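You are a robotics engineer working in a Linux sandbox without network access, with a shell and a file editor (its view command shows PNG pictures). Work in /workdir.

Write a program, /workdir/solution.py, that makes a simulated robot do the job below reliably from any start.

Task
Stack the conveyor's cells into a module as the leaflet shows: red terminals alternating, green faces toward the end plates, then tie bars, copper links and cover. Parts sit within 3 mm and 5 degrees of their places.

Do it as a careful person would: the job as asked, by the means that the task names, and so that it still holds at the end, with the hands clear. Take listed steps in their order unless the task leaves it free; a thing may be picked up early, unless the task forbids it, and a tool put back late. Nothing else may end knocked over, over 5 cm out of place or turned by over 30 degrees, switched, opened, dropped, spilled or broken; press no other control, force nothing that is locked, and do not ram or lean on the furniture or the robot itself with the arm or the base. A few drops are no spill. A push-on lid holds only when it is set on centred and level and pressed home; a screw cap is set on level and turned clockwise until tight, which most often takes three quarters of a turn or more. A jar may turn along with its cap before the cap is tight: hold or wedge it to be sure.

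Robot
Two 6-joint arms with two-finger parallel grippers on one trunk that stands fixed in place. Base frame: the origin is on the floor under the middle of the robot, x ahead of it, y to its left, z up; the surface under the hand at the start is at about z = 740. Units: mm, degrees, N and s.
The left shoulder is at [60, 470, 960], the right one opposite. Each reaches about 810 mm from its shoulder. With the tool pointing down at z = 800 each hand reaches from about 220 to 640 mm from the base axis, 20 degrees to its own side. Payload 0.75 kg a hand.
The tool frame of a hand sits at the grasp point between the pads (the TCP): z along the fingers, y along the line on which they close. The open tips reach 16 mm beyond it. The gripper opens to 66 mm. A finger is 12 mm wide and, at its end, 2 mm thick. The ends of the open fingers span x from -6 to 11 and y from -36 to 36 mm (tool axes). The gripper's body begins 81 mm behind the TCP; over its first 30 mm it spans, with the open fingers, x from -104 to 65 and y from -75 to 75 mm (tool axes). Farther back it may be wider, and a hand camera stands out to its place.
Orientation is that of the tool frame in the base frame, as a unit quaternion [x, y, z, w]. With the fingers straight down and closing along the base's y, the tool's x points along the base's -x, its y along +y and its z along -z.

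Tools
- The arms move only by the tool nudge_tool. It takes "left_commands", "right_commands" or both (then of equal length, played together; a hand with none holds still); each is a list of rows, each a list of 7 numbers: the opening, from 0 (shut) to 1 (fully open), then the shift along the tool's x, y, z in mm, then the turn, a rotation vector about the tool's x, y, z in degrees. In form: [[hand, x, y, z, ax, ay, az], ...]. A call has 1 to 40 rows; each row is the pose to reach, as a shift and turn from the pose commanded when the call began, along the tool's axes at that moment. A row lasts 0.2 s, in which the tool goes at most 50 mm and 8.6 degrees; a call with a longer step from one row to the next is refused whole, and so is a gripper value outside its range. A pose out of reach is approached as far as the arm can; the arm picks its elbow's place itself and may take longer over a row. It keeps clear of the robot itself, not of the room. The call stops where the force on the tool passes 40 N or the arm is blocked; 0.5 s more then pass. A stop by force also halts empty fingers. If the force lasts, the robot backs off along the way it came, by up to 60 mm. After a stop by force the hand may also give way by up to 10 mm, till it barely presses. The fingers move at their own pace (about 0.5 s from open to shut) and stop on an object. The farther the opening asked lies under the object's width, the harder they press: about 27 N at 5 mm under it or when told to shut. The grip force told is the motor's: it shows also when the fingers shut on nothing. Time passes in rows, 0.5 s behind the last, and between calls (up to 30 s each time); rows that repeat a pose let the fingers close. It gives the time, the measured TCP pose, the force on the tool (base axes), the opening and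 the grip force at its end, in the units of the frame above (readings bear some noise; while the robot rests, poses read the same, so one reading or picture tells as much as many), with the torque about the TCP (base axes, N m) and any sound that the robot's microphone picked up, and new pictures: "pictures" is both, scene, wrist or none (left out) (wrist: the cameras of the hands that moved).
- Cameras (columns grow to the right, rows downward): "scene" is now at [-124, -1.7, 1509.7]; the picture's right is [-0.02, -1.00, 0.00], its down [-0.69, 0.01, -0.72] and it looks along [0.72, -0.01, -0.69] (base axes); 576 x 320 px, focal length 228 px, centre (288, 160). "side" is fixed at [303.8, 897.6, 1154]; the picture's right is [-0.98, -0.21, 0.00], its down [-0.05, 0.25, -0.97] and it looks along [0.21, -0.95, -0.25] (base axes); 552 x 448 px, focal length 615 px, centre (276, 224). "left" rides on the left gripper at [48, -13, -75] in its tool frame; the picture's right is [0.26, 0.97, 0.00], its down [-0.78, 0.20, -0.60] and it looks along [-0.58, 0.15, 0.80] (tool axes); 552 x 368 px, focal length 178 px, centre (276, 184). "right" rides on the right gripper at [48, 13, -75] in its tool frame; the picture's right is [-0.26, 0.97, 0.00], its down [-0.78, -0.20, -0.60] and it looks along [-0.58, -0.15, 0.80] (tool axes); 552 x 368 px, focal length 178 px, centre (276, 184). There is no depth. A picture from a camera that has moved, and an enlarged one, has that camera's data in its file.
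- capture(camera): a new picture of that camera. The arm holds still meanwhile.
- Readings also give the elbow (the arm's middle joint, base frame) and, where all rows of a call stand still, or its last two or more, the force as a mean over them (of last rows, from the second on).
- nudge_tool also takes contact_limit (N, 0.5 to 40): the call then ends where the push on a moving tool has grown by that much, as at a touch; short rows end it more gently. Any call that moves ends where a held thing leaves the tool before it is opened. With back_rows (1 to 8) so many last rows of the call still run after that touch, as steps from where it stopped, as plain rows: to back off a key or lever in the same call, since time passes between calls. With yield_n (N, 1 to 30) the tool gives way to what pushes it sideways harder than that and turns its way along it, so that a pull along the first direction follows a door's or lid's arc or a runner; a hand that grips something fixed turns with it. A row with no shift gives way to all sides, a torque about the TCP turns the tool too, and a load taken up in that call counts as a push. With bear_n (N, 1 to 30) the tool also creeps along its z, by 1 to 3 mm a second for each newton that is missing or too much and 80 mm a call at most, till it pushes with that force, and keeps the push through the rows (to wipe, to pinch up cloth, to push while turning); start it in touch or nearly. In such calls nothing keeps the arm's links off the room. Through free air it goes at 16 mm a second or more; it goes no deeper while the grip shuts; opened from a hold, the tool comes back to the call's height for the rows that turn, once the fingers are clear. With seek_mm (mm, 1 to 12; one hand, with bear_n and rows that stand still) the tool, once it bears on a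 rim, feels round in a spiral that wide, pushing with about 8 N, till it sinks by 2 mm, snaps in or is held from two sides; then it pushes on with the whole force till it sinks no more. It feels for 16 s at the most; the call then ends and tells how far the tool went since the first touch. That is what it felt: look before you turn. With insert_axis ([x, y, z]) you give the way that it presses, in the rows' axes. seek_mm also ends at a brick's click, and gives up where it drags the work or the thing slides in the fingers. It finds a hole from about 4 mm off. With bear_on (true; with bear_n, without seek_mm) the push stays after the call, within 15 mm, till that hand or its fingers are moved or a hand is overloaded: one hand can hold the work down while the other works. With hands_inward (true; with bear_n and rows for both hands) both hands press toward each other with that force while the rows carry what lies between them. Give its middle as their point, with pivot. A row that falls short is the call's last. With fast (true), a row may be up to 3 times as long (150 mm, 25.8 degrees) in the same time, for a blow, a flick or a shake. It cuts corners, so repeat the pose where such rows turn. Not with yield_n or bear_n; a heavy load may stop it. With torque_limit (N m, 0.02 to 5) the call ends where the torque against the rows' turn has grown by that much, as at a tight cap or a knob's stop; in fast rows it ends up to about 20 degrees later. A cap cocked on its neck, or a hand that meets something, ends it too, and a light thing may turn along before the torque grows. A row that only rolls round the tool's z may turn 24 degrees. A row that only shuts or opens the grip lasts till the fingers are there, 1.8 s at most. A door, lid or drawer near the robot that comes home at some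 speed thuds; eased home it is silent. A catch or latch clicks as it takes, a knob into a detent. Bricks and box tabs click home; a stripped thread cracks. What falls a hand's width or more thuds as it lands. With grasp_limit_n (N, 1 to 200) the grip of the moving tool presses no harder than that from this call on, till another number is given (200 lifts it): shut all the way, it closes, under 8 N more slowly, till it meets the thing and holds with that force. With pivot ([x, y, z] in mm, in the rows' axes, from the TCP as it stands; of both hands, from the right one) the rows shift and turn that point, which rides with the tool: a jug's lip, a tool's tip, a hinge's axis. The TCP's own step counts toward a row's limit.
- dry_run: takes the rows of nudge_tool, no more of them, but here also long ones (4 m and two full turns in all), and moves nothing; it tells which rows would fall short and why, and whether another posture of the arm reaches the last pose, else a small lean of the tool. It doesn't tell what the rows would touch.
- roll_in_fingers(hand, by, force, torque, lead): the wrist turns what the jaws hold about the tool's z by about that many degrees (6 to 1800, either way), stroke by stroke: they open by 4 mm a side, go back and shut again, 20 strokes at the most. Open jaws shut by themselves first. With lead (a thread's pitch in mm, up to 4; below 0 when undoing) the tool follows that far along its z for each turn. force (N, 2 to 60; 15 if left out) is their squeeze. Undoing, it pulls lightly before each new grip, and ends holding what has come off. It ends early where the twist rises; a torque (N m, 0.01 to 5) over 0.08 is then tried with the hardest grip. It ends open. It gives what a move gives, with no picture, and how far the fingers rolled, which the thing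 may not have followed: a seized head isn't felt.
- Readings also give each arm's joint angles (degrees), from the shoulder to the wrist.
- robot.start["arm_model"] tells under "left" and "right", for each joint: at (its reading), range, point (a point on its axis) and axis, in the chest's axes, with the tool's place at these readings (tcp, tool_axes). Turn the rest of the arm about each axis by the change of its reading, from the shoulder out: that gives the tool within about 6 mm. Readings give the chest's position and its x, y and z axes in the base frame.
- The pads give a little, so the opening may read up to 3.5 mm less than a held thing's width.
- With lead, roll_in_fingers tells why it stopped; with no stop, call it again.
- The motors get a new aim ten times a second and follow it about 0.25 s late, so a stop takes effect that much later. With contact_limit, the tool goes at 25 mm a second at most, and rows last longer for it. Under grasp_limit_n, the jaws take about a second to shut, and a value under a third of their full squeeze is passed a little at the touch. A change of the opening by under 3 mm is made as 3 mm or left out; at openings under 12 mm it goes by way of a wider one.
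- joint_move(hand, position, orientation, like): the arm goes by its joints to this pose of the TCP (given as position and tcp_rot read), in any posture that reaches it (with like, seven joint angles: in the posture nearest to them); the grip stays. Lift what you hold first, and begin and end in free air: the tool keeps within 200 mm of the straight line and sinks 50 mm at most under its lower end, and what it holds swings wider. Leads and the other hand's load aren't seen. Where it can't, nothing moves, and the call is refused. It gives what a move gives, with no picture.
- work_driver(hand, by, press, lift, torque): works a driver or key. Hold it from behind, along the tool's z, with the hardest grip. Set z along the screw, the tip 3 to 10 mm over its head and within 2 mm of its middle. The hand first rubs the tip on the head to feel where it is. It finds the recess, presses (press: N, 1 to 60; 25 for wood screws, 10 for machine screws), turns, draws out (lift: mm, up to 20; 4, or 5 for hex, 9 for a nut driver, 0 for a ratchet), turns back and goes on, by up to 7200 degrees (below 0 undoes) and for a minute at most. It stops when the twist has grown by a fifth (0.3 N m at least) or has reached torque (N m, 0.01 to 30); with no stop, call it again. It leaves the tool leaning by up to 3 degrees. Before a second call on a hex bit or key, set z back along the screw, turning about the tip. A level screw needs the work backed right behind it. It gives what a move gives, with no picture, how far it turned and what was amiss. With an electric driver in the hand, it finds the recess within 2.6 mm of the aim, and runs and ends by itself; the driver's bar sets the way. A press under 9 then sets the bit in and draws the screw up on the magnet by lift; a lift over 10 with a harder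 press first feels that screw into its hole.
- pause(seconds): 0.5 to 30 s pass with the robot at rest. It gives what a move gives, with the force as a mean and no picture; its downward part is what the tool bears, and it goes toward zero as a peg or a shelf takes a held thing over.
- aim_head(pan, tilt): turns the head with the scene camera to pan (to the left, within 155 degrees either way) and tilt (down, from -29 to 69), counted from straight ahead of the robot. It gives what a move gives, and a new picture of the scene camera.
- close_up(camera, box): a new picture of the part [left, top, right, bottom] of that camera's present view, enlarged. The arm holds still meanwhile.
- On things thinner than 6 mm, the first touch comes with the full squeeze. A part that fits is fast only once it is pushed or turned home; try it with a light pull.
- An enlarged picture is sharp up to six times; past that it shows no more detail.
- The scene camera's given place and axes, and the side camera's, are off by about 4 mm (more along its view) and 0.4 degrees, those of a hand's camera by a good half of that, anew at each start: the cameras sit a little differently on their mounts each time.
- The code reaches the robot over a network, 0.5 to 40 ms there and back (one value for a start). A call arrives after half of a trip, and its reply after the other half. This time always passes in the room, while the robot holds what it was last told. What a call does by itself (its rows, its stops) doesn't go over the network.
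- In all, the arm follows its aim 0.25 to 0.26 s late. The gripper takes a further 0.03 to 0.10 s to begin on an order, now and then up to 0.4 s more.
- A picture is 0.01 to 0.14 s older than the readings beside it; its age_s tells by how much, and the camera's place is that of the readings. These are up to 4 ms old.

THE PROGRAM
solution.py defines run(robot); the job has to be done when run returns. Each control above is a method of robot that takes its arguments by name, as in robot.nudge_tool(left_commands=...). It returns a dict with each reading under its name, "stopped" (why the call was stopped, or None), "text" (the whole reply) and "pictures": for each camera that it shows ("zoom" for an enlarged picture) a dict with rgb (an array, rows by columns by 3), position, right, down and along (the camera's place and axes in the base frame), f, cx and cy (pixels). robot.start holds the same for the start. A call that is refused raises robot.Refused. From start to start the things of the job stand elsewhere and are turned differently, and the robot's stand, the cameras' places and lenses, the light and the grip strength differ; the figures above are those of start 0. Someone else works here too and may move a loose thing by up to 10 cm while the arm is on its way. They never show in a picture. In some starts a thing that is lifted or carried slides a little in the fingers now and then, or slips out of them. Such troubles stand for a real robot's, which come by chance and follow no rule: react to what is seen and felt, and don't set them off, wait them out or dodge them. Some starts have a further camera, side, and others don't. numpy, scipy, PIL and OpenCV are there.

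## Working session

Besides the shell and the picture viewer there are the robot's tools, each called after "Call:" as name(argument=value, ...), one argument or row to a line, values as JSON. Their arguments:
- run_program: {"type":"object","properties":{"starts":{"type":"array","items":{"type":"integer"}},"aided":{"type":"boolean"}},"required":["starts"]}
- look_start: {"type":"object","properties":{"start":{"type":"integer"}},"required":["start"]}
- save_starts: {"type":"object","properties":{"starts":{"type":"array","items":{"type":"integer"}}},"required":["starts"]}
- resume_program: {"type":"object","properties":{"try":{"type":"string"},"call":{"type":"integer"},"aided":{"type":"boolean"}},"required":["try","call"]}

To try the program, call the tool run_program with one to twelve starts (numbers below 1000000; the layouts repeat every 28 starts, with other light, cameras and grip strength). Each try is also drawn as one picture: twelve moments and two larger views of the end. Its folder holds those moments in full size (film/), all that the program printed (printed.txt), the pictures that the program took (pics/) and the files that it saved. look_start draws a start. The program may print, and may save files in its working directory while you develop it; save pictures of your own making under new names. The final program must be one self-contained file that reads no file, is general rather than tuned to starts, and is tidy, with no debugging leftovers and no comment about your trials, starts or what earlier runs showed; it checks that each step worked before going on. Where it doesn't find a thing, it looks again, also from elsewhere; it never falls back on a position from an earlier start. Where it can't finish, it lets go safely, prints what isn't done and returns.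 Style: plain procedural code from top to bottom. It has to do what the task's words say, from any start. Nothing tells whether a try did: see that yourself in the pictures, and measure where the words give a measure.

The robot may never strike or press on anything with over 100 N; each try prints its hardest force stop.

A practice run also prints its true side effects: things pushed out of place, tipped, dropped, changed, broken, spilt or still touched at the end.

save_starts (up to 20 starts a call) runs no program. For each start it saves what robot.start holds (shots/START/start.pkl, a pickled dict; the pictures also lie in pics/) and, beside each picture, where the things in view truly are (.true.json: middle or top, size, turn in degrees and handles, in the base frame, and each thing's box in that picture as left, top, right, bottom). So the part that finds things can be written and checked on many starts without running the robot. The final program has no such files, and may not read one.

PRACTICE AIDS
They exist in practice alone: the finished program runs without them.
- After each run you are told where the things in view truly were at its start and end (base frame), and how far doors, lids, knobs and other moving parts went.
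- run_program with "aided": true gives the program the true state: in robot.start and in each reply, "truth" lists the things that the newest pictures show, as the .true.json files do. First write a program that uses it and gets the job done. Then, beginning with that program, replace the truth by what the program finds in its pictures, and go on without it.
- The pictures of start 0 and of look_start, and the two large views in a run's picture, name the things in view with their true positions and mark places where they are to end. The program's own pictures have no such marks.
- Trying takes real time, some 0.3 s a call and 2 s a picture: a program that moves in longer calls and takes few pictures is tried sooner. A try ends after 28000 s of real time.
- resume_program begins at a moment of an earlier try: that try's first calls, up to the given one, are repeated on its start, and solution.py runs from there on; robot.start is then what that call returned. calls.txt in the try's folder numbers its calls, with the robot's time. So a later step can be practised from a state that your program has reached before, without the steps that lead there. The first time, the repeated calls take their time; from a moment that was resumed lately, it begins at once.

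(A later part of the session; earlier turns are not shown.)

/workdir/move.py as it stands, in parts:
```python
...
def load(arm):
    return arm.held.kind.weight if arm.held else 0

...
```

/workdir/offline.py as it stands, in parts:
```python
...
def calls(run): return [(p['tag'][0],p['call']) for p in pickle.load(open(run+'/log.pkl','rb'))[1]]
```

```bash
cd /workdir && sed -n 255,400p plan.py | grep -v '#dbg'; sed -n 1,45p plan.py | grep -v '#dbg'
```

```text
    poses = (places[:, None] @ np.array([hold.hold for hold in holds])).reshape(-1, 4, 4)
    q = reading_for(arm, lifted(poses, 10))
    least = np.where(too_heavy(q, weight), q[:, 1] + 2, -99)
    return np.reshape([trouble(arm, poses, np.tile(gaps, len(places)), ground, rise), q[:, 1], least], (3, len(places), -1))

def cheapest(targets, least):
    """For each hold and each of its least angles, the lowest cost among the rated targets with so large an angle."""
    costs = []
    for (cost, angle, _), bounds in zip(targets.transpose(2, 0, 1), least.T):
        order = np.argsort(-angle)
        costs.append(np.minimum.accumulate(np.r_[np.inf, cost[order]])[np.searchsorted(-angle[order], -bounds)])
    return np.transpose(costs)

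def rising(kind, T):
    """The poses through which a part that leans or lies is tipped back onto its foot."""
    angle = np.degrees(np.arctan2(*T[2, 1:3]))
    foot = T @ inv(tipped(kind, pose(), angle))
    return np.array([tipped(kind, foot, part) for part in np.linspace(angle, 0, 10)])

def swing(stages, hold, slip):
    """The tool's poses for the stages of a rising thing, which meanwhile turns between the pads by `slip` degrees."""
    touch = apply(hold, (0, 0, 12))
    return stages @ pose(touch, turn(np.outer(np.linspace(0, slip, len(stages)), X))) @ pose(-touch) @ hold

def plan_rise(job, thing):
    """The easiest way to stand a toppled thing up again, as a leg of a plan."""
    stages, best, ground = rising(thing.kind, thing.pose), SimpleNamespace(cost=np.inf), relief(job, apart_from(job.things, thing))
    crowded = headroom(ground[0], stages[-1:], shell(thing.kind.body, 12))[0] < -30
    for arm, way, slip in product(job.arms, thing.kind.hinges, range(-60, 61, 15)):
        poses = swing(stages, way.hold, slip)
        q = reading_for(arm, poses)
        if strain(q).max() < 0 and np.abs(np.diff(q, axis=0)).max() < 40 and poses[-1, 2, 2] < -0.25:
            cost = 8 + 20 * crowded + trouble(arm, lifted(poses, 3), np.full(len(poses), way.gap), ground).max() + (slip / 30) ** 2 + poses[0, 2, 2] * 2 + 2
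            cost += 10 * (too_heavy(q[1:], thing.kind.weight / 2) & (np.diff(q[:, 1]) < 0)).mean() + 3 * thing.failures.count((arm.name, way.index))
            if cost < best.cost:
                best = SimpleNamespace(cost=cost, arm=arm, grasp=way, goal=stages[-1], last=False, slip=slip)
    return best

def athwart(job, arm):
    """Where a cell that is pinched at one end best stands across the conveyor's rails, when it is swung about its other end."""
    T, hold, ground = upright(arm.held.pose, BELT + 8), inv(arm.grip), relief(job, apart_from(job.things, arm.held))
    end, choices = np.sign(hold[0, 3]) * X, []
    for side in (-1, 1):
        stands = T @ pose(-74 * end, turn(np.outer(np.arange(0, 30, 2), side * Z))) @ pose(74 * end)
        free = headroom(ground[1], stands, np.outer(np.arange(0, 75, 10), end) + 13 * side * np.cross(Z, end)) > -8
        free &= trouble(arm, stands @ hold, np.full(len(stands), arm.grasp.gap), ground, 8) < np.inf
        choices += [T, *stands[np.logical_and.accumulate(free)]]
    local, (near, far) = inv(job.base.pose) @ choices, job.conveyor[:, 0] + (48, -48)
    overhang = np.abs(local[:, 0, 3] - local[:, 0, 3].clip(near, far))
    return choices[np.argmax(np.minimum(np.abs(local[:, 0, 0]), 0.26) - overhang / 50 - stretch(np.array(choices), T) / 1000)]

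def plan(job, thing, slot, things, later=(), shunned=()):
    """The cheapest way of a thing among the things to a slot, by up to three stops where it is gripped anew.
    With things that come `later`, it makes a stop before they come, which keeps out of what is `shunned`.
    Gives the first leg: the whole cost, the arm, the grasp, where the thing goes, and whether that is its seat."""
    ground = relief(job, apart_from(things, thing))
    coming = relief(job, apart_from(things, thing) + later) if later else ground
    ways, holds, weight, source, starts = thing.kind.grasps, thing.kind.holds, thing.kind.weight + 0.5, thing.pose, []
    for arm in job.arms:
        if arm.held is thing:
            holds = holds + [SimpleNamespace(**{**vars(arm.grasp), 'hold': inv(arm.grip), 'index': len(holds)})]
            source, starts = arm.source, [(arm, holds[-1], 0, arm.q, holds[-1].hold)]
            break
        reaches = thing.pose @ np.array([way.reach for way in ways])
        costs = trouble(arm, reaches, np.array([way.gap for way in ways]), ground)
        costs += 6 * (headroom(ground[0], reaches @ np.linalg.inv([way.hold for way in ways]), shell(thing.kind.body, 25)) < -35)
        costs += [4 + way.cost + 2 * thing.failures.count((arm.name, way.index)) for way in ways]
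        starts += [(arm, way, cost, q, way.hold) for way, cost, q in zip(ways, costs, reading_for(arm, reaches)) if cost < np.inf]

    def first_leg(places, targets, last):
        along, across, up = np.abs(apply(inv(source), places[:, :3, 3])).T
        drags = np.where((along < 260) & (across < (6 if source[2, 3] > BELT - 5 else 120)) & (up < 3) & (not last), 3 + across / 30, np.inf)
        legs, best = [], SimpleNamespace(cost=np.inf)
        for arm, way, cost, q, hold in starts:
            total, angle, _ = targets[arm is job.arms[1]][:, :, way.index]
            extras, total = [0], total + stretch(places, thing.pose) / (40 if arm.held is thing else 300) * (not last)
            if too_heavy(q, weight):
                in_line = places[:, :3, 0] @ (source @ way.reach @ inv(hold))[:3, 0] > 0.9
                extras = q[1] / 30 + 14 * (angle < q[1] + 2), np.where(in_line, drags, np.inf)
            for dragged, costs in enumerate(cost + total + extra for extra in extras):
                legs += [(costs[k], arm, way, q, hold, places[k], dragged) for k in np.argsort(costs)[:max(12, 200 // len(starts)):4] if costs[k] < np.inf]
        for cost, arm, way, q, hold, place, dragged in sorted(legs, key=lambda leg: leg[0])[:80]:
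            if cost > best.cost - 0.5:
                break
            laden = SimpleNamespace(**{**vars(arm), 'held': thing, 'grip': inv(hold), 'gap': way.width})
            if not dragged:
                cost += route_cost(job, laden, q, reading_for(arm, lifted(place, 25) @ hold), ground[1:], weight)
            if cost < best.cost and (not dragged or free_slide(laden, slide(laden, q, place), place[2, 3], ground[1])):
                best = SimpleNamespace(cost=cost, arm=arm, grasp=way, goal=place, last=last, dragged=dragged, task=(slot, things, later, shunned))
        return best
    prices, gaps, eased = np.transpose([(hold.cost, hold.gap, hold.width + thing.kind.ease) for hold in holds])
    seating = [rate(arm, slot.seats, holds, eased, coming, weight, max(25, *slot.entries)) for arm in job.arms]
    for rated in seating:
        rated[0] = 1.5 * rated[0] + np.where([hold.seats for hold in holds], prices, np.inf) + np.arange(len(slot.seats))[:, None] * 0.3 * (thing.kind is CELL)
    best = SimpleNamespace(cost=np.inf) if later else first_leg(slot.seats, seating, True)
    if best.cost > 9 and starts and len(stops := spots(job, thing, coming)):
        there, targets = [rate(arm, stops, holds, gaps, coming, weight) for arm in job.arms], seating
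        detours = (stretch(stops[:, None], slot.homes).min(1) - stretch(thing.pose, slot.homes).min()) / 300 + exposure(job, stops[:, :3, 3]) ** 2
        detours += sum(1.5 + 6 * (stretch(stops, former) < 60) for former in thing.stops)
        for _ in range(3):
            rest = np.min([(rated[0] + 4 + prices + cheapest(aims, rated[2])).min(1) for rated, aims in zip(there, targets)], 0)
            onward = [np.stack([rated[0] + (rest + detours)[:, None], *rated[1:]]) for rated in there]
            targets = [np.concatenate(both, 1) for both in zip(seating, onward)]
        free = headroom(relief(job, list(shunned))[0], stops, thing.kind.edges[::10, :3]) > -60
        best = min(best, first_leg(stops[free], [rated[:, free] for rated in onward], False), key=lambda leg: leg.cost)
    return best

def way_to(job, arm, T, high=90):
    """The route of the hand and what it holds up, over everything and down to T: the room that it leaves, and its legs."""
    low = arm.q[1] if too_heavy(arm.q, load(arm)) and reading_for(arm, T)[1] > arm.q[1] - 4 else -90
    end, maps = posture(arm, T, low, max(low, high)), relief(job, apart_from(job.things, arm.held))
    tall = bool(arm.held and arm.held.kind.hinges)
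    for ground in maps[1:], maps[1:2] * 2:
        ways = [route(job, arm, arm.q, end, ground, load(arm), timing, tall) for timing in ((0, 1), (0, 0.45), (0.45, 1))[:1 + 2 * tall]]
        if max(room for room, _ in ways) > 0:
            break
    ways = [way for way in ways if way[0] > -5]
    need(ways, 'there is no free way for the hand')
    if tall:
        ways += [dipped(arm, legs, ground) for _, legs in ways]
        ways.sort(key=lambda way: hazard(job, arm, *way))
    return ways[0]

def travel(job, arm, T):
    if arm.adrift and not arm.held:
        glide(job, arm, lifted(tool(arm), 40))
        jump(job, arm, arm.q)
    follow(job, arm, way_to(job, arm, T)[1], 200)

def park_pose(arm):
    return pose((200, -740 * SIDE[arm.name], 1080), DOWN)

def park(job, arm):
    if not arm.parked:
        arm.offset = pose()
        travel(job, arm, park_pose(arm))
        arm.parked = True

def make_room(job, arm):
    """Gets the other arm out of the way."""
    park(job, *apart_from(job.arms, arm))
from move import *
# ---- Planning grasps, routes and stops for a new grip ----

CORNER, GRID, MARGINS, CLEARANCE = np.array([0, -1100]), (1000, 1900), (1, 6, 18), 23

def grasps(width, room, low, across=0, leans=45, rolls=(0,), yaws=(0,), shift=0, seats=True, price=0):
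    """For each hold on a part, with the fingertips down to `low`, the ways to take it. The tool comes to `reach` in the part's frame;
    if that is askew, the part turns in line with the pads as they shut, which gives `hold`. The first way is the straight one."""
    for flip, lean in product((0, 180), np.arange(-leans, leans + 1, 7.5)):
        R = turn(across * Z) @ turn(lean * Y) @ turn(flip * Z) @ DOWN
        touch = shift * X + Z * (low + 6.4 * abs(R[2, 0]) - 4 * R[2, 2])
        hold = pose(touch - R @ (0, 0, 12), R)
        slant = np.degrees(np.arccos(-(R @ MOUNT['left'][:3, 2])[2]))
        cost = price + (lean / 30) ** 2 + (slant / 50) ** 4 + abs(shift) / 10
        yield [SimpleNamespace(reach=pose(touch, turn((yaw + across) * Z) @ turn(roll * X) @ turn(-across * Z)) @ pose(-touch) @ hold, hold=hold, width=width,
                               gap=room + (width + 13 * np.sin(np.radians(abs(yaw)))) / np.cos(np.radians(yaw)), seats=seats,
                               yaw=abs(yaw), cost=cost + (roll / 5) ** 2 + (yaw / (5 if across else 8)) ** 2) for roll, yaw in product(rolls, yaws)]

def meets(kind, points, margin):
    return ((points[:, None] > kind.body[:, 0] - margin) & (points[:, None] < kind.body[:, 1] + margin)).all(2).any()

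def overlap(kind, hold):
    """How far the fingertips reach below a part's top."""
    return kind.body[:, 1, 2].max() - apply(hold, (0, 0, 16))[2]

def equip(kind, weight, ease, *sets, hinges=()):
    """Gives a kind its weight in N, how far the fingers open to leave it in its seat, its holds, those ways to take it
    on which neither the open fingers nor the hand meet it, and the pinches by which it is stood up again if it has toppled."""
    kind.weight, kind.ease, kind.holds, kind.grasps = weight, ease, [], []
    kind.hinges = [SimpleNamespace(**vars(ways[0]), index=~index) for index, ways in enumerate(ways for group in hinges for ways in group)]
    for straight_way, *others in (ways for group in sets for ways in group):
        if not meets(kind, apply(straight_way.hold, shell(HAND_BOXES[:3], 8)), 5):
            for way in [straight_way] + [way for way in others if not meets(kind, apply(way.reach, finger_points(way.gap)), 0.5)]:
                way.index = len(kind.holds)
                kind.grasps.append(way)
            kind.holds.append(straight_way)

ROLLS, YAWS = (0, -5, 5, -10, 10), (0, -10, 10, -20, 20, -30, 30, -40, 40, -50, 50)
equip(CELL, 7.3, 4.5, *(grasps(26.5, 18, low, leans=60, rolls=ROLLS, yaws=YAWS[:5], price=price) for low, price in ((42, 0), (50, 1), (60, 2.5), (76, 5))),
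      hinges=[grasps(5.8, 14, 96, 90, 75, shift=x) for x in (-56, 56)])
equip(PLATE, 4.7, 10, grasps(8, 20, 100, leans=60, rolls=YAWS[:5], yaws=YAWS[:9]), grasps(22, 11.5, 109, 90, 75, seats=False),
      hinges=[grasps(22, 11.5, 107, 90, 75)])
equip(BAR, 1, 9, grasps(16, 12, 3.5, yaws=YAWS[:5]))
equip(LINK, 0.1, 7, grasps(20, 12, 1.2, yaws=YAWS[:3]), grasps(10, 12, 2.4, 90, 30, seats=False))
equip(COVER, 1.5, 14, grasps(18.4, 20, 24.5, rolls=ROLLS, yaws=YAWS[:7]),
```

```bash
cd /workdir && ls runs/051_start176/pics | grep png | head -60 | tr '\n' ' '; echo; cat runs/051_start176/pics/$(ls runs/051_start176/pics | grep json | sed -n 24p); echo; awk '$2>1150 && $2<1500' runs/051_start178/calls.txt | tr '\n' ';' | cut -c1-5000; cat mont.py; cat harness.py
```

```text
000_left.png 000_right.png 000_scene.png 000_side.png 006_scene.png 007_zoom.png 008_zoom.png 009_zoom.png 010_zoom.png 013_zoom.png 015_zoom.png 018_zoom.png 020_zoom.png 023_zoom.png 025_zoom.png 028_zoom.png 030_zoom.png 035_zoom.png 037_zoom.png 040_zoom.png 042_zoom.png 045_zoom.png 047_zoom.png 050_zoom.png 052_zoom.png 055_zoom.png 065_zoom.png 068_zoom.png 077_zoom.png 085_zoom.png 089_zoom.png 1011_zoom.png 1015_zoom.png 1026_zoom.png 1029_zoom.png 102_zoom.png 1033_zoom.png 1042_zoom.png 1043_zoom.png 1045_zoom.png 1049_zoom.png 1052_zoom.png 1058_zoom.png 105_zoom.png 1065_zoom.png 1067_zoom.png 106_zoom.png 1078_zoom.png 107_zoom.png 1087_zoom.png 108_zoom.png 1091_zoom.png 1101_zoom.png 1114_zoom.png 1118_zoom.png 111_zoom.png 1122_zoom.png 1127_zoom.png 1131_zoom.png 113_zoom.png 
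{"position": [287.9, -42.0, 1009.9], "right": [0.8674, 0.0766, 0.4918], "down": [-0.247, -0.7917, 0.5589], "along": [0.4321, -0.6062, -0.6677], "f": 270.7, "cx": 266.1, "cy": 279.8, "age_s": 0.05}
771 1153.6 s nudge_tool;772 1159.8 s nudge_tool;773 1159.8 s close_up;774 1170.6 s nudge_tool;775 1170.6 s close_up;776 1188.1 s nudge_tool;777 1192.7 s nudge_tool;778 1192.7 s close_up;779 1205.8 s nudge_tool;780 1210.2 s nudge_tool;781 1210.2 s close_up;782 1221.8 s nudge_tool;783 1227.0 s nudge_tool;784 1227.0 s close_up;785 1237.9 s nudge_tool;786 1243.0 s nudge_tool;787 1243.0 s close_up;788 1254.7 s nudge_tool;789 1257.9 s nudge_tool;790 1257.9 s close_up;791 1265.3 s nudge_tool;792 1265.3 s close_up;793 1272.2 s nudge_tool;794 1272.2 s close_up;795 1272.3 s close_up;796 1272.3 s close_up;797 1272.3 s close_up;798 1308.6 s nudge_tool;799 1308.6 s close_up;800 1326.3 s nudge_tool;801 1333.5 s nudge_tool;802 1333.5 s close_up;803 1345.3 s nudge_tool;804 1345.3 s close_up;805 1362.8 s nudge_tool;806 1368.8 s nudge_tool;807 1368.8 s close_up;808 1383.2 s nudge_tool;809 1388.8 s nudge_tool;810 1388.8 s close_up;811 1400.8 s nudge_tool;812 1406.4 s nudge_tool;813 1406.4 s close_up;814 1420.7 s nudge_tool;815 1426.4 s nudge_tool;816 1426.4 s close_up;817 1440.7 s nudge_tool;818 1445.7 s nudge_tool;819 1445.7 s close_up;820 1455.9 s nudge_tool;821 1461.5 s nudge_tool;822 1461.5 s close_up;823 1467.4 s nudge_tool;824 1467.4 s close_up;825 1467.4 s close_up;826 1467.4 s close_up;827 1467.4 s close_up;
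import sys, cv2, numpy as np
# usage: mont.py out cols scale files...
out, cols, sc = sys.argv[1], int(sys.argv[2]), float(sys.argv[3])
ims=[]
for f in sys.argv[4:]:
    im=cv2.imread(f); im=cv2.resize(im,None,fx=sc,fy=sc,interpolation=cv2.INTER_CUBIC if sc>1 else cv2.INTER_AREA)
    cv2.putText(im,'/'.join(f.split('/')[-3::2]),(3,12),0,0.4,(0,255,255),1)
    ims.append(im)
h=max(i.shape[0] for i in ims); w=max(i.shape[1] for i in ims)
rows=(len(ims)+cols-1)//cols
M=np.zeros((rows*h,cols*w,3),np.uint8)
for k,i in enumerate(ims): M[k//cols*h:k//cols*h+i.shape[0],k%cols*w:k%cols*w+i.shape[1]]=i
cv2.imwrite(out,M)
import sys, pickle, traceback, base64, zlib, io, time
np.set_printoptions(suppress=True, linewidth=200, precision=2)
KINDS = {k.name: k for k in (BASE, CELL, PLATE, BAR, LINK, COVER)}
LOG, PICS, MARKS, JOBS = [], [], {}, []
class Counted:
    def __init__(s, robot, calls): s.r, s.calls, s.Refused, s.start, s.time, s.wall, s.t0 = robot, calls, robot.Refused, robot.start, 0, {}, time.time()
    def __getattr__(s, name):
        def call(**kw):
            s.calls += 1
            t0 = time.time()
            reply = getattr(s.r, name)(**kw)
            s.wall[name] = s.wall.get(name, 0) + time.time() - t0
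            s.time = reply.get('time_s', s.time)
            extra = [l for l in reply.get('text', '').splitlines() if not l.startswith(('time_s', 'left_', 'right_', 'chest', 'head pan', 'left joints', 'right joints', 'stops so'))]
            if extra and 'time_s' in reply: print('   >>', s.calls, name, ' | '.join(extra)[:400])
            return reply
        return call
class Pk(pickle.Pickler):
    def persistent_id(s, o):
        if isinstance(o, Counted): return 'robot'
        if isinstance(o, SimpleNamespace) and KINDS.get(getattr(o, 'name', None)) is o: return o.name
        if isinstance(o, np.ndarray) and o.ndim == 3 and o.size > 50000: return 'none'
class Unpk(pickle.Unpickler):
    def persistent_load(s, i): return ROBOT if i == 'robot' else KINDS.get(i)
def mark(job, label):
    b = io.BytesIO(); Pk(b).dump(job)
    while label in MARKS: label += "'"
    MARKS[label] = (ROBOT.calls, b.getvalue()); JOBS[:] = [job]
    print('== %s call %d t %.0f wall %.0f cpu %.0f' % (label, ROBOT.calls, ROBOT.time, time.time() - ROBOT.t0, time.process_time()), {k: round(v) for k, v in ROBOT.wall.items()})
def keep(tag, pic, **more):
    PICS.append(dict(tag=tag, call=ROBOT.calls, **{k: v for k, v in pic.items() if k not in ('smooth', 'maps', 'rgb', 'mask')}, **more,
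                     png=cv2.imencode('.jpg', pic['rgb'], [1, 95])[1], maskpng=cv2.imencode('.png', pic['mask'].astype(np.uint8))[1] if 'mask' in pic else None))
real_run = run
def one_thread():
    import ctypes, os
    print('env', {k: v for k, v in os.environ.items() if 'THREAD' in k}, cv2.getNumThreads(), os.cpu_count())
        lib = ctypes.CDLL(path)
        for name in ('scipy_openblas_set_num_threads64_', 'scipy_openblas_set_num_threads'):
            if hasattr(lib, name): print(name, getattr(lib, name.replace('set', 'get'))()); getattr(lib, name)(1)
    cv2.setNumThreads(1)
def run(robot):
    global ROBOT
    ROBOT = Counted(robot, RESUME[0] if RESUME else 0)
    out, sys.stdout = sys.stdout, open('out.txt', 'w', buffering=1)
    try:
        try: one_thread()
        except Exception as e: print(e)
        if RESUME:
            job = Unpk(io.BytesIO(zlib.decompress(base64.b64decode(RESUME[1])))).load()
            for t in job.things + job.lost: t.stops = getattr(t, 'stops', [])
            go_on(job)
        else: real_run(ROBOT)
    except Exception:
        traceback.print_exc(file=sys.stdout); out.write('EXC ' + traceback.format_exc().splitlines()[-1][:150] + '\n')
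    finally:
        if JOBS: mark(JOBS[0], 'end')
        sys.stdout.close(); sys.stdout = out
        pickle.dump(MARKS, open('marks.pkl', 'wb')); pickle.dump((LOG, PICS), open('log.pkl', 'wb'))
```

```bash
cd /workdir && R=runs/051_start176/pics; python3 mont.py tmp/m1.png 4 0.6 $R/055_zoom.png $R/065_zoom.png $R/068_zoom.png $R/077_zoom.png $R/085_zoom.png $R/089_zoom.png $R/102_zoom.png $R/105_zoom.png $R/106_zoom.png $R/107_zoom.png $R/108_zoom.png $R/111_zoom.png; for f in 055 065 068 077 085 089 102 111; do cat $R/${f}_zoom.json; echo; done; ls $R | grep png | sort -n | sed -n 24,60p | tr '\n' ' '; echo; R=runs/051_start178/pics; awk '$2>1020 && $2<1160' runs/051_start178/calls.txt | tr '\n' ';'; ls $R | grep png | sort -n | awk -F_ '$1>820 && $1<1000' | tr '\n' ' '; grep -c close_up runs/051_start178/calls.txt; awk '$1<=771' runs/051_start178/calls.txt | grep -c close_up
```

```text
{"position": [582.7, -52.7, 992.2], "right": [0.1124, -0.9872, -0.1128], "down": [-0.9554, -0.0762, -0.2854], "along": [0.2731, 0.1399, -0.9517], "f": 432.8, "cx": 231.0, "cy": 214.4, "age_s": 0.046}
{"position": [606.1, -46.6, 980.7], "right": [0.1146, -0.9889, -0.0943], "down": [-0.9583, -0.0851, -0.2727], "along": [0.2617, 0.1216, -0.9575], "f": 385.3, "cx": 244.6, "cy": 193.7, "age_s": 0.036}
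{"position": [547.5, -96.2, 954.4], "right": [-0.0577, -0.9922, -0.1106], "down": [-0.953, 0.0877, -0.2901], "along": [0.2976, 0.0887, -0.9505], "f": 389.9, "cx": 245.3, "cy": 193.9, "age_s": 0.048}
{"position": [558.0, -98.7, 1006.1], "right": [-0.0997, -0.991, -0.0893], "down": [-0.9941, 0.1032, -0.0359], "along": [0.0448, 0.0851, -0.9954], "f": 440.6, "cx": 245.1, "cy": 254.5, "age_s": 0.048}
{"position": [577.1, -94.6, 979.2], "right": [-0.0959, -0.9937, -0.058], "down": [-0.9952, 0.0967, -0.0115], "along": [0.0171, 0.0566, -0.9983], "f": 388.4, "cx": 248.7, "cy": 220.0, "age_s": 0.019}
{"position": [478.4, -186.5, 1011.0], "right": [-0.0897, -0.991, -0.0996], "down": [-0.9944, 0.0949, -0.0475], "along": [0.0565, 0.0948, -0.9939], "f": 388.4, "cx": 250.9, "cy": 222.2, "age_s": 0.039}
{"position": [480.0, -219.7, 1011.0], "right": [-0.9906, 0.1302, -0.0436], "down": [0.0939, 0.8739, 0.4771], "along": [0.1002, 0.4685, -0.8778], "f": 275.2, "cx": 287.6, "cy": 284.5, "age_s": 0.034}
{"position": [414.6, -238.6, 1036.0], "right": [-0.4318, 0.9016, -0.0246], "down": [0.7102, 0.3567, 0.6069], "along": [0.5561, 0.2447, -0.7944], "f": 178.3, "cx": 276.5, "cy": 184.3, "age_s": 0.035}
050_zoom.png 052_zoom.png 055_zoom.png 065_zoom.png 068_zoom.png 077_zoom.png 085_zoom.png 089_zoom.png 102_zoom.png 105_zoom.png 106_zoom.png 107_zoom.png 108_zoom.png 111_zoom.png 113_zoom.png 116_zoom.png 122_zoom.png 125_zoom.png 129_zoom.png 131_zoom.png 135_zoom.png 137_zoom.png 140_zoom.png 141_zoom.png 142_zoom.png 143_zoom.png 146_zoom.png 148_zoom.png 152_zoom.png 154_zoom.png 158_zoom.png 162_zoom.png 164_zoom.png 166_zoom.png 167_zoom.png 168_zoom.png 169_zoom.png 
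715 1023.4 s nudge_tool;716 1025.1 s nudge_tool;717 1025.1 s close_up;718 1027.1 s nudge_tool;719 1028.8 s nudge_tool;720 1029.9 s nudge_tool;721 1029.9 s close_up;722 1031.5 s nudge_tool;723 1032.8 s nudge_tool;724 1034.0 s nudge_tool;725 1035.1 s nudge_tool;726 1036.2 s nudge_tool;727 1037.3 s nudge_tool;728 1038.4 s nudge_tool;729 1039.5 s nudge_tool;730 1040.6 s nudge_tool;731 1041.7 s nudge_tool;732 1048.4 s nudge_tool;733 1048.4 s close_up;734 1050.5 s nudge_tool;735 1051.6 s nudge_tool;736 1052.7 s nudge_tool;737 1053.8 s nudge_tool;738 1055.0 s nudge_tool;739 1056.1 s nudge_tool;740 1057.2 s nudge_tool;741 1058.3 s nudge_tool;742 1059.4 s nudge_tool;743 1059.4 s close_up;744 1061.1 s nudge_tool;745 1062.2 s nudge_tool;746 1063.4 s nudge_tool;747 1064.5 s nudge_tool;748 1065.6 s nudge_tool;749 1066.7 s nudge_tool;750 1073.4 s nudge_tool;751 1073.4 s close_up;752 1075.7 s nudge_tool;753 1079.0 s nudge_tool;754 1080.3 s nudge_tool;755 1081.4 s nudge_tool;756 1082.5 s nudge_tool;757 1083.6 s nudge_tool;758 1085.1 s nudge_tool;759 1086.6 s nudge_tool;760 1088.3 s nudge_tool;761 1091.1 s nudge_tool;762 1093.3 s nudge_tool;763 1094.0 s joint_move;764 1100.8 s nudge_tool;765 1100.8 s close_up;766 1100.8 s close_up;767 1100.8 s close_up;768 1100.8 s close_up;769 1136.9 s nudge_tool;770 1136.9 s close_up;771 1153.6 s nudge_tool;772 1159.8 s nudge_tool;773 1159.8 s close_up;821_zoom.png 825_zoom.png 827_zoom.png 830_zoom.png 833_zoom.png 837_zoom.png 840_zoom.png 843_zoom.png 845_zoom.png 847_zoom.png 848_zoom.png 849_zoom.png 850_zoom.png 853_zoom.png 856_zoom.png 858_zoom.png 861_zoom.png 865_zoom.png 868_zoom.png 871_zoom.png 874_zoom.png 878_zoom.png 880_zoom.png 881_zoom.png 882_zoom.png 883_zoom.png 885_zoom.png 887_zoom.png 889_zoom.png 892_zoom.png 894_zoom.png 897_zoom.png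 899_zoom.png 901_zoom.png 903_zoom.png 905_zoom.png 906_zoom.png 907_zoom.png 908_zoom.png 911_zoom.png 913_zoom.png 915_zoom.png 917_zoom.png 919_zoom.png 922_zoom.png 924_zoom.png 927_zoom.png 930_zoom.png 932_zoom.png 933_zoom.png 934_zoom.png 935_zoom.png 937_zoom.png 939_zoom.png 941_zoom.png 944_zoom.png 946_zoom.png 949_zoom.png 951_zoom.png 953_zoom.png 955_zoom.png 957_zoom.png 958_zoom.png 959_zoom.png 960_zoom.png 963_zoom.png 965_zoom.png 967_zoom.png 969_zoom.png 971_zoom.png 974_zoom.png 976_zoom.png 978_zoom.png 981_zoom.png 984_zoom.png 985_zoom.png 986_zoom.png 987_zoom.png 989_zoom.png 991_zoom.png 993_zoom.png 995_zoom.png 997_zoom.png 485
224
```

View /workdir/tmp/m1.png

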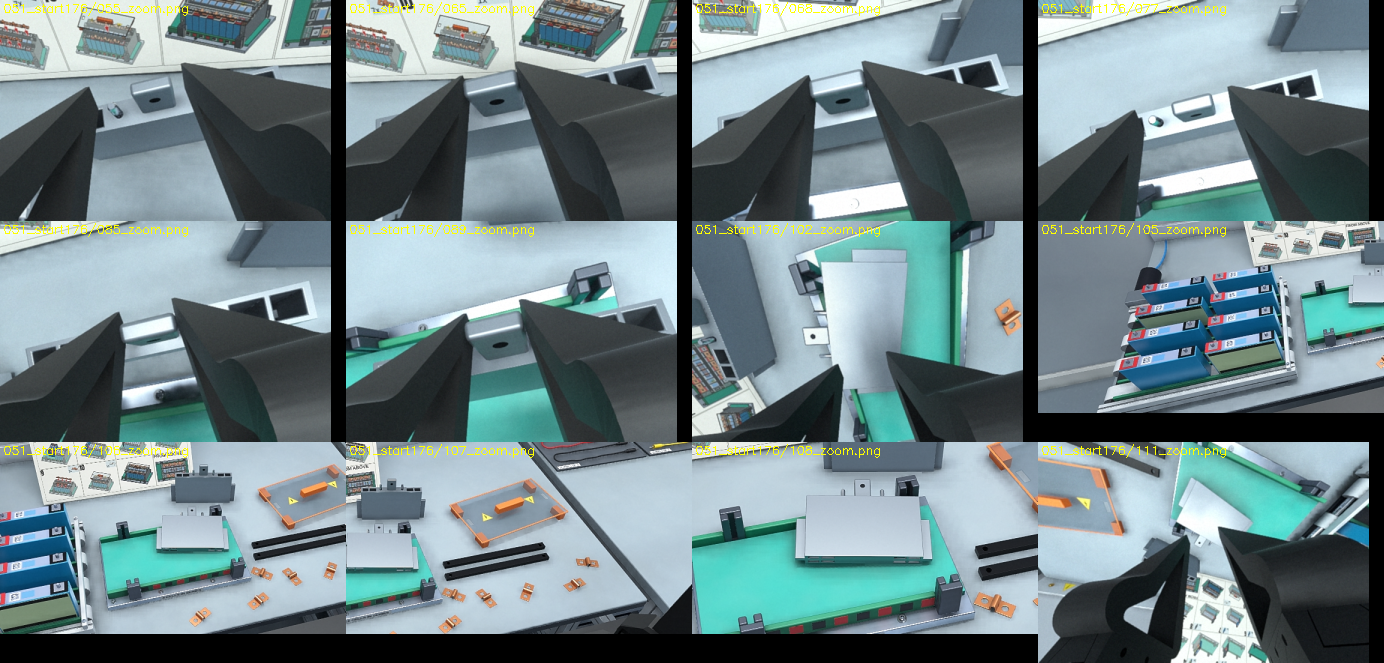

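```bash
cd /workdir && R=runs/051_start178/pics; L=$(ls $R | grep png | sort -n | awk -F_ '$1>735 && $1<860'); echo $L; awk '$2>930 && $2<1025' runs/051_start178/calls.txt | tr '\n' ';'; python3 - <<'EOF'
import glob,json,os
fs=sorted(glob.glob('runs/051_start178/pics/*_zoom.png'),key=lambda f:int(os.path.basename(f).split('_')[0]))
cl=[l.split() for l in open('runs/051_start178/calls.txt') if 'close_up' in l]
print(len(fs),len(cl))
for f,c in zip(fs,cl):
    if 660<int(c[0])<780: print(c[0],c[1],os.path.basename(f),json.load(open(f[:-3]+'json'))['position'],json.load(open(f[:-3]+'json'))['along'])
EOF
sed -n 175,260p move.py | grep -v '#dbg'
```

```text
747_zoom.png 752_zoom.png 756_zoom.png 759_zoom.png 763_zoom.png 766_zoom.png 770_zoom.png 783_zoom.png 793_zoom.png 801_zoom.png 816_zoom.png 817_zoom.png 818_zoom.png 819_zoom.png 821_zoom.png 825_zoom.png 827_zoom.png 830_zoom.png 833_zoom.png 837_zoom.png 840_zoom.png 843_zoom.png 845_zoom.png 847_zoom.png 848_zoom.png 849_zoom.png 850_zoom.png 853_zoom.png 856_zoom.png 858_zoom.png
650 934.0 s nudge_tool;651 934.0 s close_up;652 937.3 s nudge_tool;653 938.4 s nudge_tool;654 939.3 s nudge_tool;655 941.4 s nudge_tool;656 941.4 s close_up;657 943.9 s nudge_tool;658 943.9 s close_up;659 945.1 s nudge_tool;660 945.1 s close_up;661 946.2 s nudge_tool;662 946.2 s close_up;663 947.0 s nudge_tool;664 947.0 s close_up;665 948.2 s nudge_tool;666 948.2 s close_up;667 949.0 s nudge_tool;668 949.0 s close_up;669 950.0 s nudge_tool;670 950.0 s close_up;671 951.0 s nudge_tool;672 951.0 s close_up;673 951.8 s nudge_tool;674 951.8 s close_up;675 953.8 s nudge_tool;676 953.8 s close_up;677 956.0 s nudge_tool;678 957.9 s nudge_tool;679 959.0 s nudge_tool;680 960.2 s nudge_tool;681 961.3 s nudge_tool;682 962.4 s nudge_tool;683 963.5 s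 nudge_tool;684 963.5 s close_up;685 965.3 s nudge_tool;686 966.4 s nudge_tool;687 967.5 s nudge_tool;688 968.6 s nudge_tool;689 969.7 s nudge_tool;690 970.8 s nudge_tool;691 971.9 s nudge_tool;692 973.4 s nudge_tool;693 975.3 s nudge_tool;694 976.4 s nudge_tool;695 977.5 s nudge_tool;696 978.6 s nudge_tool;697 979.8 s nudge_tool;698 980.9 s nudge_tool;699 980.9 s close_up;700 982.5 s nudge_tool;701 984.0 s nudge_tool;702 985.5 s nudge_tool;703 987.0 s nudge_tool;704 987.0 s close_up;705 988.4 s nudge_tool;706 992.5 s nudge_tool;707 992.5 s close_up;708 1000.6 s nudge_tool;709 1004.6 s nudge_tool;710 1004.6 s close_up;711 1007.2 s nudge_tool;712 1008.1 s nudge_tool;713 1010.2 s nudge_tool;714 1010.2 s close_up;715 1023.4 s nudge_tool;485 485
662 946.2 710_zoom.png [491.1, 225.0, 975.6] [0.0728, -0.5553, -0.8284]
664 947.0 712_zoom.png [498.1, 210.3, 978.2] [0.0308, -0.5656, -0.8241]
666 948.2 714_zoom.png [507.5, 173.8, 978.4] [-0.0719, -0.5856, -0.8075]
668 949.0 716_zoom.png [512.9, 156.5, 978.6] [-0.1195, -0.5867, -0.8009]
670 950.0 718_zoom.png [510.8, 111.7, 977.3] [-0.2374, -0.5775, -0.7811]
672 951.0 720_zoom.png [509.9, 92.3, 977.0] [-0.2933, -0.5655, -0.7709]
674 951.8 722_zoom.png [506.0, 73.5, 972.0] [-0.3414, -0.5504, -0.7619]
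676 953.8 724_zoom.png [491.3, 35.4, 949.0] [-0.4633, -0.4859, -0.7411]
684 963.5 732_zoom.png [490.6, 22.8, 934.7] [-0.4682, -0.4947, -0.7322]
699 980.9 747_zoom.png [490.7, 24.0, 911.2] [-0.4656, -0.488, -0.7383]
704 987.0 752_zoom.png [490.7, 19.4, 895.6] [-0.4669, -0.4857, -0.7389]
707 992.5 756_zoom.png [478.6, 11.0, 1035.0] [-0.4399, -0.3755, -0.8158]
710 1004.6 759_zoom.png [518.1, -624.6, 991.7] [0.336, -0.1522, -0.9294]
714 1010.2 763_zoom.png [511.9, -625.4, 962.5] [0.3264, -0.1493, -0.9334]
717 1025.1 766_zoom.png [469.6, -32.8, 1021.1] [-0.3166, 0.1816, -0.931]
721 1029.9 770_zoom.png [477.3, -38.1, 1008.7] [-0.3419, 0.1551, -0.9268]
733 1048.4 783_zoom.png [474.6, -32.2, 999.3] [-0.3541, 0.1359, -0.9253]
743 1059.4 793_zoom.png [480.4, -37.9, 1003.5] [-0.3629, 0.1572, -0.9185]
751 1073.4 801_zoom.png [479.0, -35.4, 993.3] [-0.3713, 0.1551, -0.9155]
765 1100.8 816_zoom.png [-129.8, -19.3, 1503.8] [0.648, -0.1618, -0.7442]
766 1100.8 817_zoom.png [-129.8, -19.3, 1503.8] [0.648, -0.1618, -0.7442]
767 1100.8 818_zoom.png [-129.8, -19.3, 1503.8] [0.648, -0.1618, -0.7442]
768 1100.8 819_zoom.png [-129.8, -19.3, 1503.8] [0.648, -0.1618, -0.7442]
770 1136.9 821_zoom.png [387.4, -91.6, 1036.9] [0.4858, 0.3252, -0.8114]
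773 1159.8 825_zoom.png [304.1, 82.2, 1036.8] [0.4367, -0.4288, -0.7908]
775 1170.6 827_zoom.png [457.0, 166.9, 1038.6] [0.5527, -0.2575, -0.7926]
778 1192.7 830_zoom.png [282.7, -296.5, 1039.0] [0.5401, 0.2255, -0.8107]
    for row in pauses(arm, path) if watch else ():
        send(job, arm, commands[done:row + 1])
        watch(path[row])
        done = row + 1
    send(job, arm, commands[done:] + [commands[-1], rest[-1]])
    if learn:
        adapt(arm, 0.4 * np.clip(path[-1] - arm.q, -1, 1) * (np.abs(path[-1] - before) > 0.6))

def glide(job, arm, *goals, speed=80, learn=True, high=90):
    legs = [[arm.q]]
    for T in goals:
        legs.append(straight(arm, legs[-1][-1], T, high))
    follow(job, arm, legs[1:], speed, learn)

def hunt(job, arm, T, point, tolerance, tries=10):
    """Brings the tool to T in small steps of few joints, till the miss at `point` is within tolerance along each axis.
    A miss in height is counted along the way on which the shoulder alone would lower the point. Gives the miss in mm."""
    stuck, A = np.zeros(6), lever(point - T[:3, 3])
    drop = A @ slopes(arm)[:, 1]
    A[:2] -= np.outer(drop[:2] / drop[2], A[2])
    A /= np.array(tolerance)[:, None]
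    for count in range(tries + 1):
        miss, J = A @ difference(T, tool(arm)), A @ slopes(arm)
        if miss @ miss < 1.5 + 0.2 * count or count == tries:
            return np.linalg.norm((miss * tolerance)[:3])
        steps = np.linalg.pinv(J * SUBSETS[:, None]) @ miss * SUBSETS
        steps /= np.maximum(np.abs(steps).max(1, keepdims=True) / 2, 1)
        cost = ((steps @ J.T - miss) ** 2).sum(1) + SUBSETS @ ((J * JITTER) ** 2).sum(0) + 0.1 * (steps ** 2).sum(1)
        cost[(steps[:, 1] < 0) & too_heavy(arm.q, load(arm)) | (strain(arm.q + steps) > max(4, strain(arm.q)))] = np.inf
        step = steps[cost.argmin()]
        before, rest = arm.q, centres(arm, arm.q + step)
        command = rest + np.sign(step) * (PLAY + stuck * JITTER)
        send(job, arm, [command, command, rest])
        stuck = np.where(step != 0, (stuck + 0.5) * (np.abs(arm.q - before) < 0.3 * np.abs(step)), stuck)
        adapt(arm, 0.25 * np.clip(before + step - arm.q, -0.6, 0.6))

def set_gap(job, arm, gap):
    arm.opening = gap / 66
    note(job, job.robot.nudge_tool(**{arm.name + '_commands': [[arm.opening, 0, 0, 0, 0, 0, 0]]}))

def close_up(job, name, view, points, margin):
    """An enlarged picture of the part of a camera's view that holds the points."""
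    uv = project(view, points)
    lo, hi = np.maximum(uv.min(0) - margin, 0), np.minimum(uv.max(0) + margin, 2 * view['centre'])
    if (hi - lo < 20).any():
        lo, hi = np.zeros(2), 2 * view['centre']
    return as_picture(job.robot.close_up(camera=name, box=np.r_[lo, hi].round().tolist())['pictures']['zoom'])

def wrist_picture(job, arm, points, margin=20):
    """A picture of the points by the hand's camera, with the fingers masked."""
    eye = camera(arm)
    pic = close_up(job, arm.name, {**arm.lens, 'pose': eye}, points, margin)
    slope = np.array([difference(camera(arm, error=arm.error + 0.1 * e), eye) / 0.1 for e in np.eye(15)]).T
    pic.update(pose=eye, doubt=slope @ arm.spread @ slope.T + spread(1, 0.3))
    mask = np.zeros(pic['rgb'].shape[:2], np.uint8)
    for side in (-1, 1):
        uv = project(pic, apply(tool(arm), finger(side, arm.gap))).clip(-9000, 9000).astype(np.int32)
        for lower, upper in zip(uv, uv[1:]):
            cv2.fillConvexPoly(mask, cv2.convexHull(np.vstack([lower, upper])), 1)
    pic['mask'] = cv2.distanceTransform(1 - mask, cv2.DIST_L2, 3) < 0.025 * pic['f']
    return pic

def scene_pictures(job, middles, width):
    """Enlarged pictures by the scene camera, each about `width` mm wide at one of the points."""
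    pics, (right, down) = [], job.scene['pose'][:3, :2].T
    for middle in middles:
        pic = close_up(job, 'scene', job.scene, middle + width * np.outer((-1, 1), 0.5 * right + 0.2 * down), 0)
        pic.update(pose=job.scene['pose'], doubt=job.scene['doubt'])
        pics.append(pic)
    return pics

def group(things, origin):
    """Several things as one model about `origin`."""
    edges = np.vstack([placed(looks(thing.kind, thing.pose).edges, inv(origin) @ thing.pose) for thing in things])
    return SimpleNamespace(edges=edges, boxes=np.vstack([np.sort(apply(inv(origin) @ thing.pose, thing.kind.boxes), 1) for thing in things]))

def best_fit(pics, model, guess, cov, others=(), rounds=5):
    """Fits from several starts until two agree on the best pose."""
    results, draws = [], np.random.default_rng(1).normal(size=(rounds, 6)) @ np.linalg.cholesky(cov).T
    for k in range(rounds):
        results.append(fit(pics, model, moved(guess, 0.8 * draws[k] * (k > 0)), cov, others))
```

```bash
cd /workdir && R=runs/051_start178/pics; python3 mont.py tmp/m1.png 4 0.6 $R/759_zoom.png $R/763_zoom.png $R/766_zoom.png $R/770_zoom.png $R/783_zoom.png $R/793_zoom.png $R/801_zoom.png $R/819_zoom.png $R/821_zoom.png $R/825_zoom.png $R/827_zoom.png $R/858_zoom.png
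```

```text
(no output)
```

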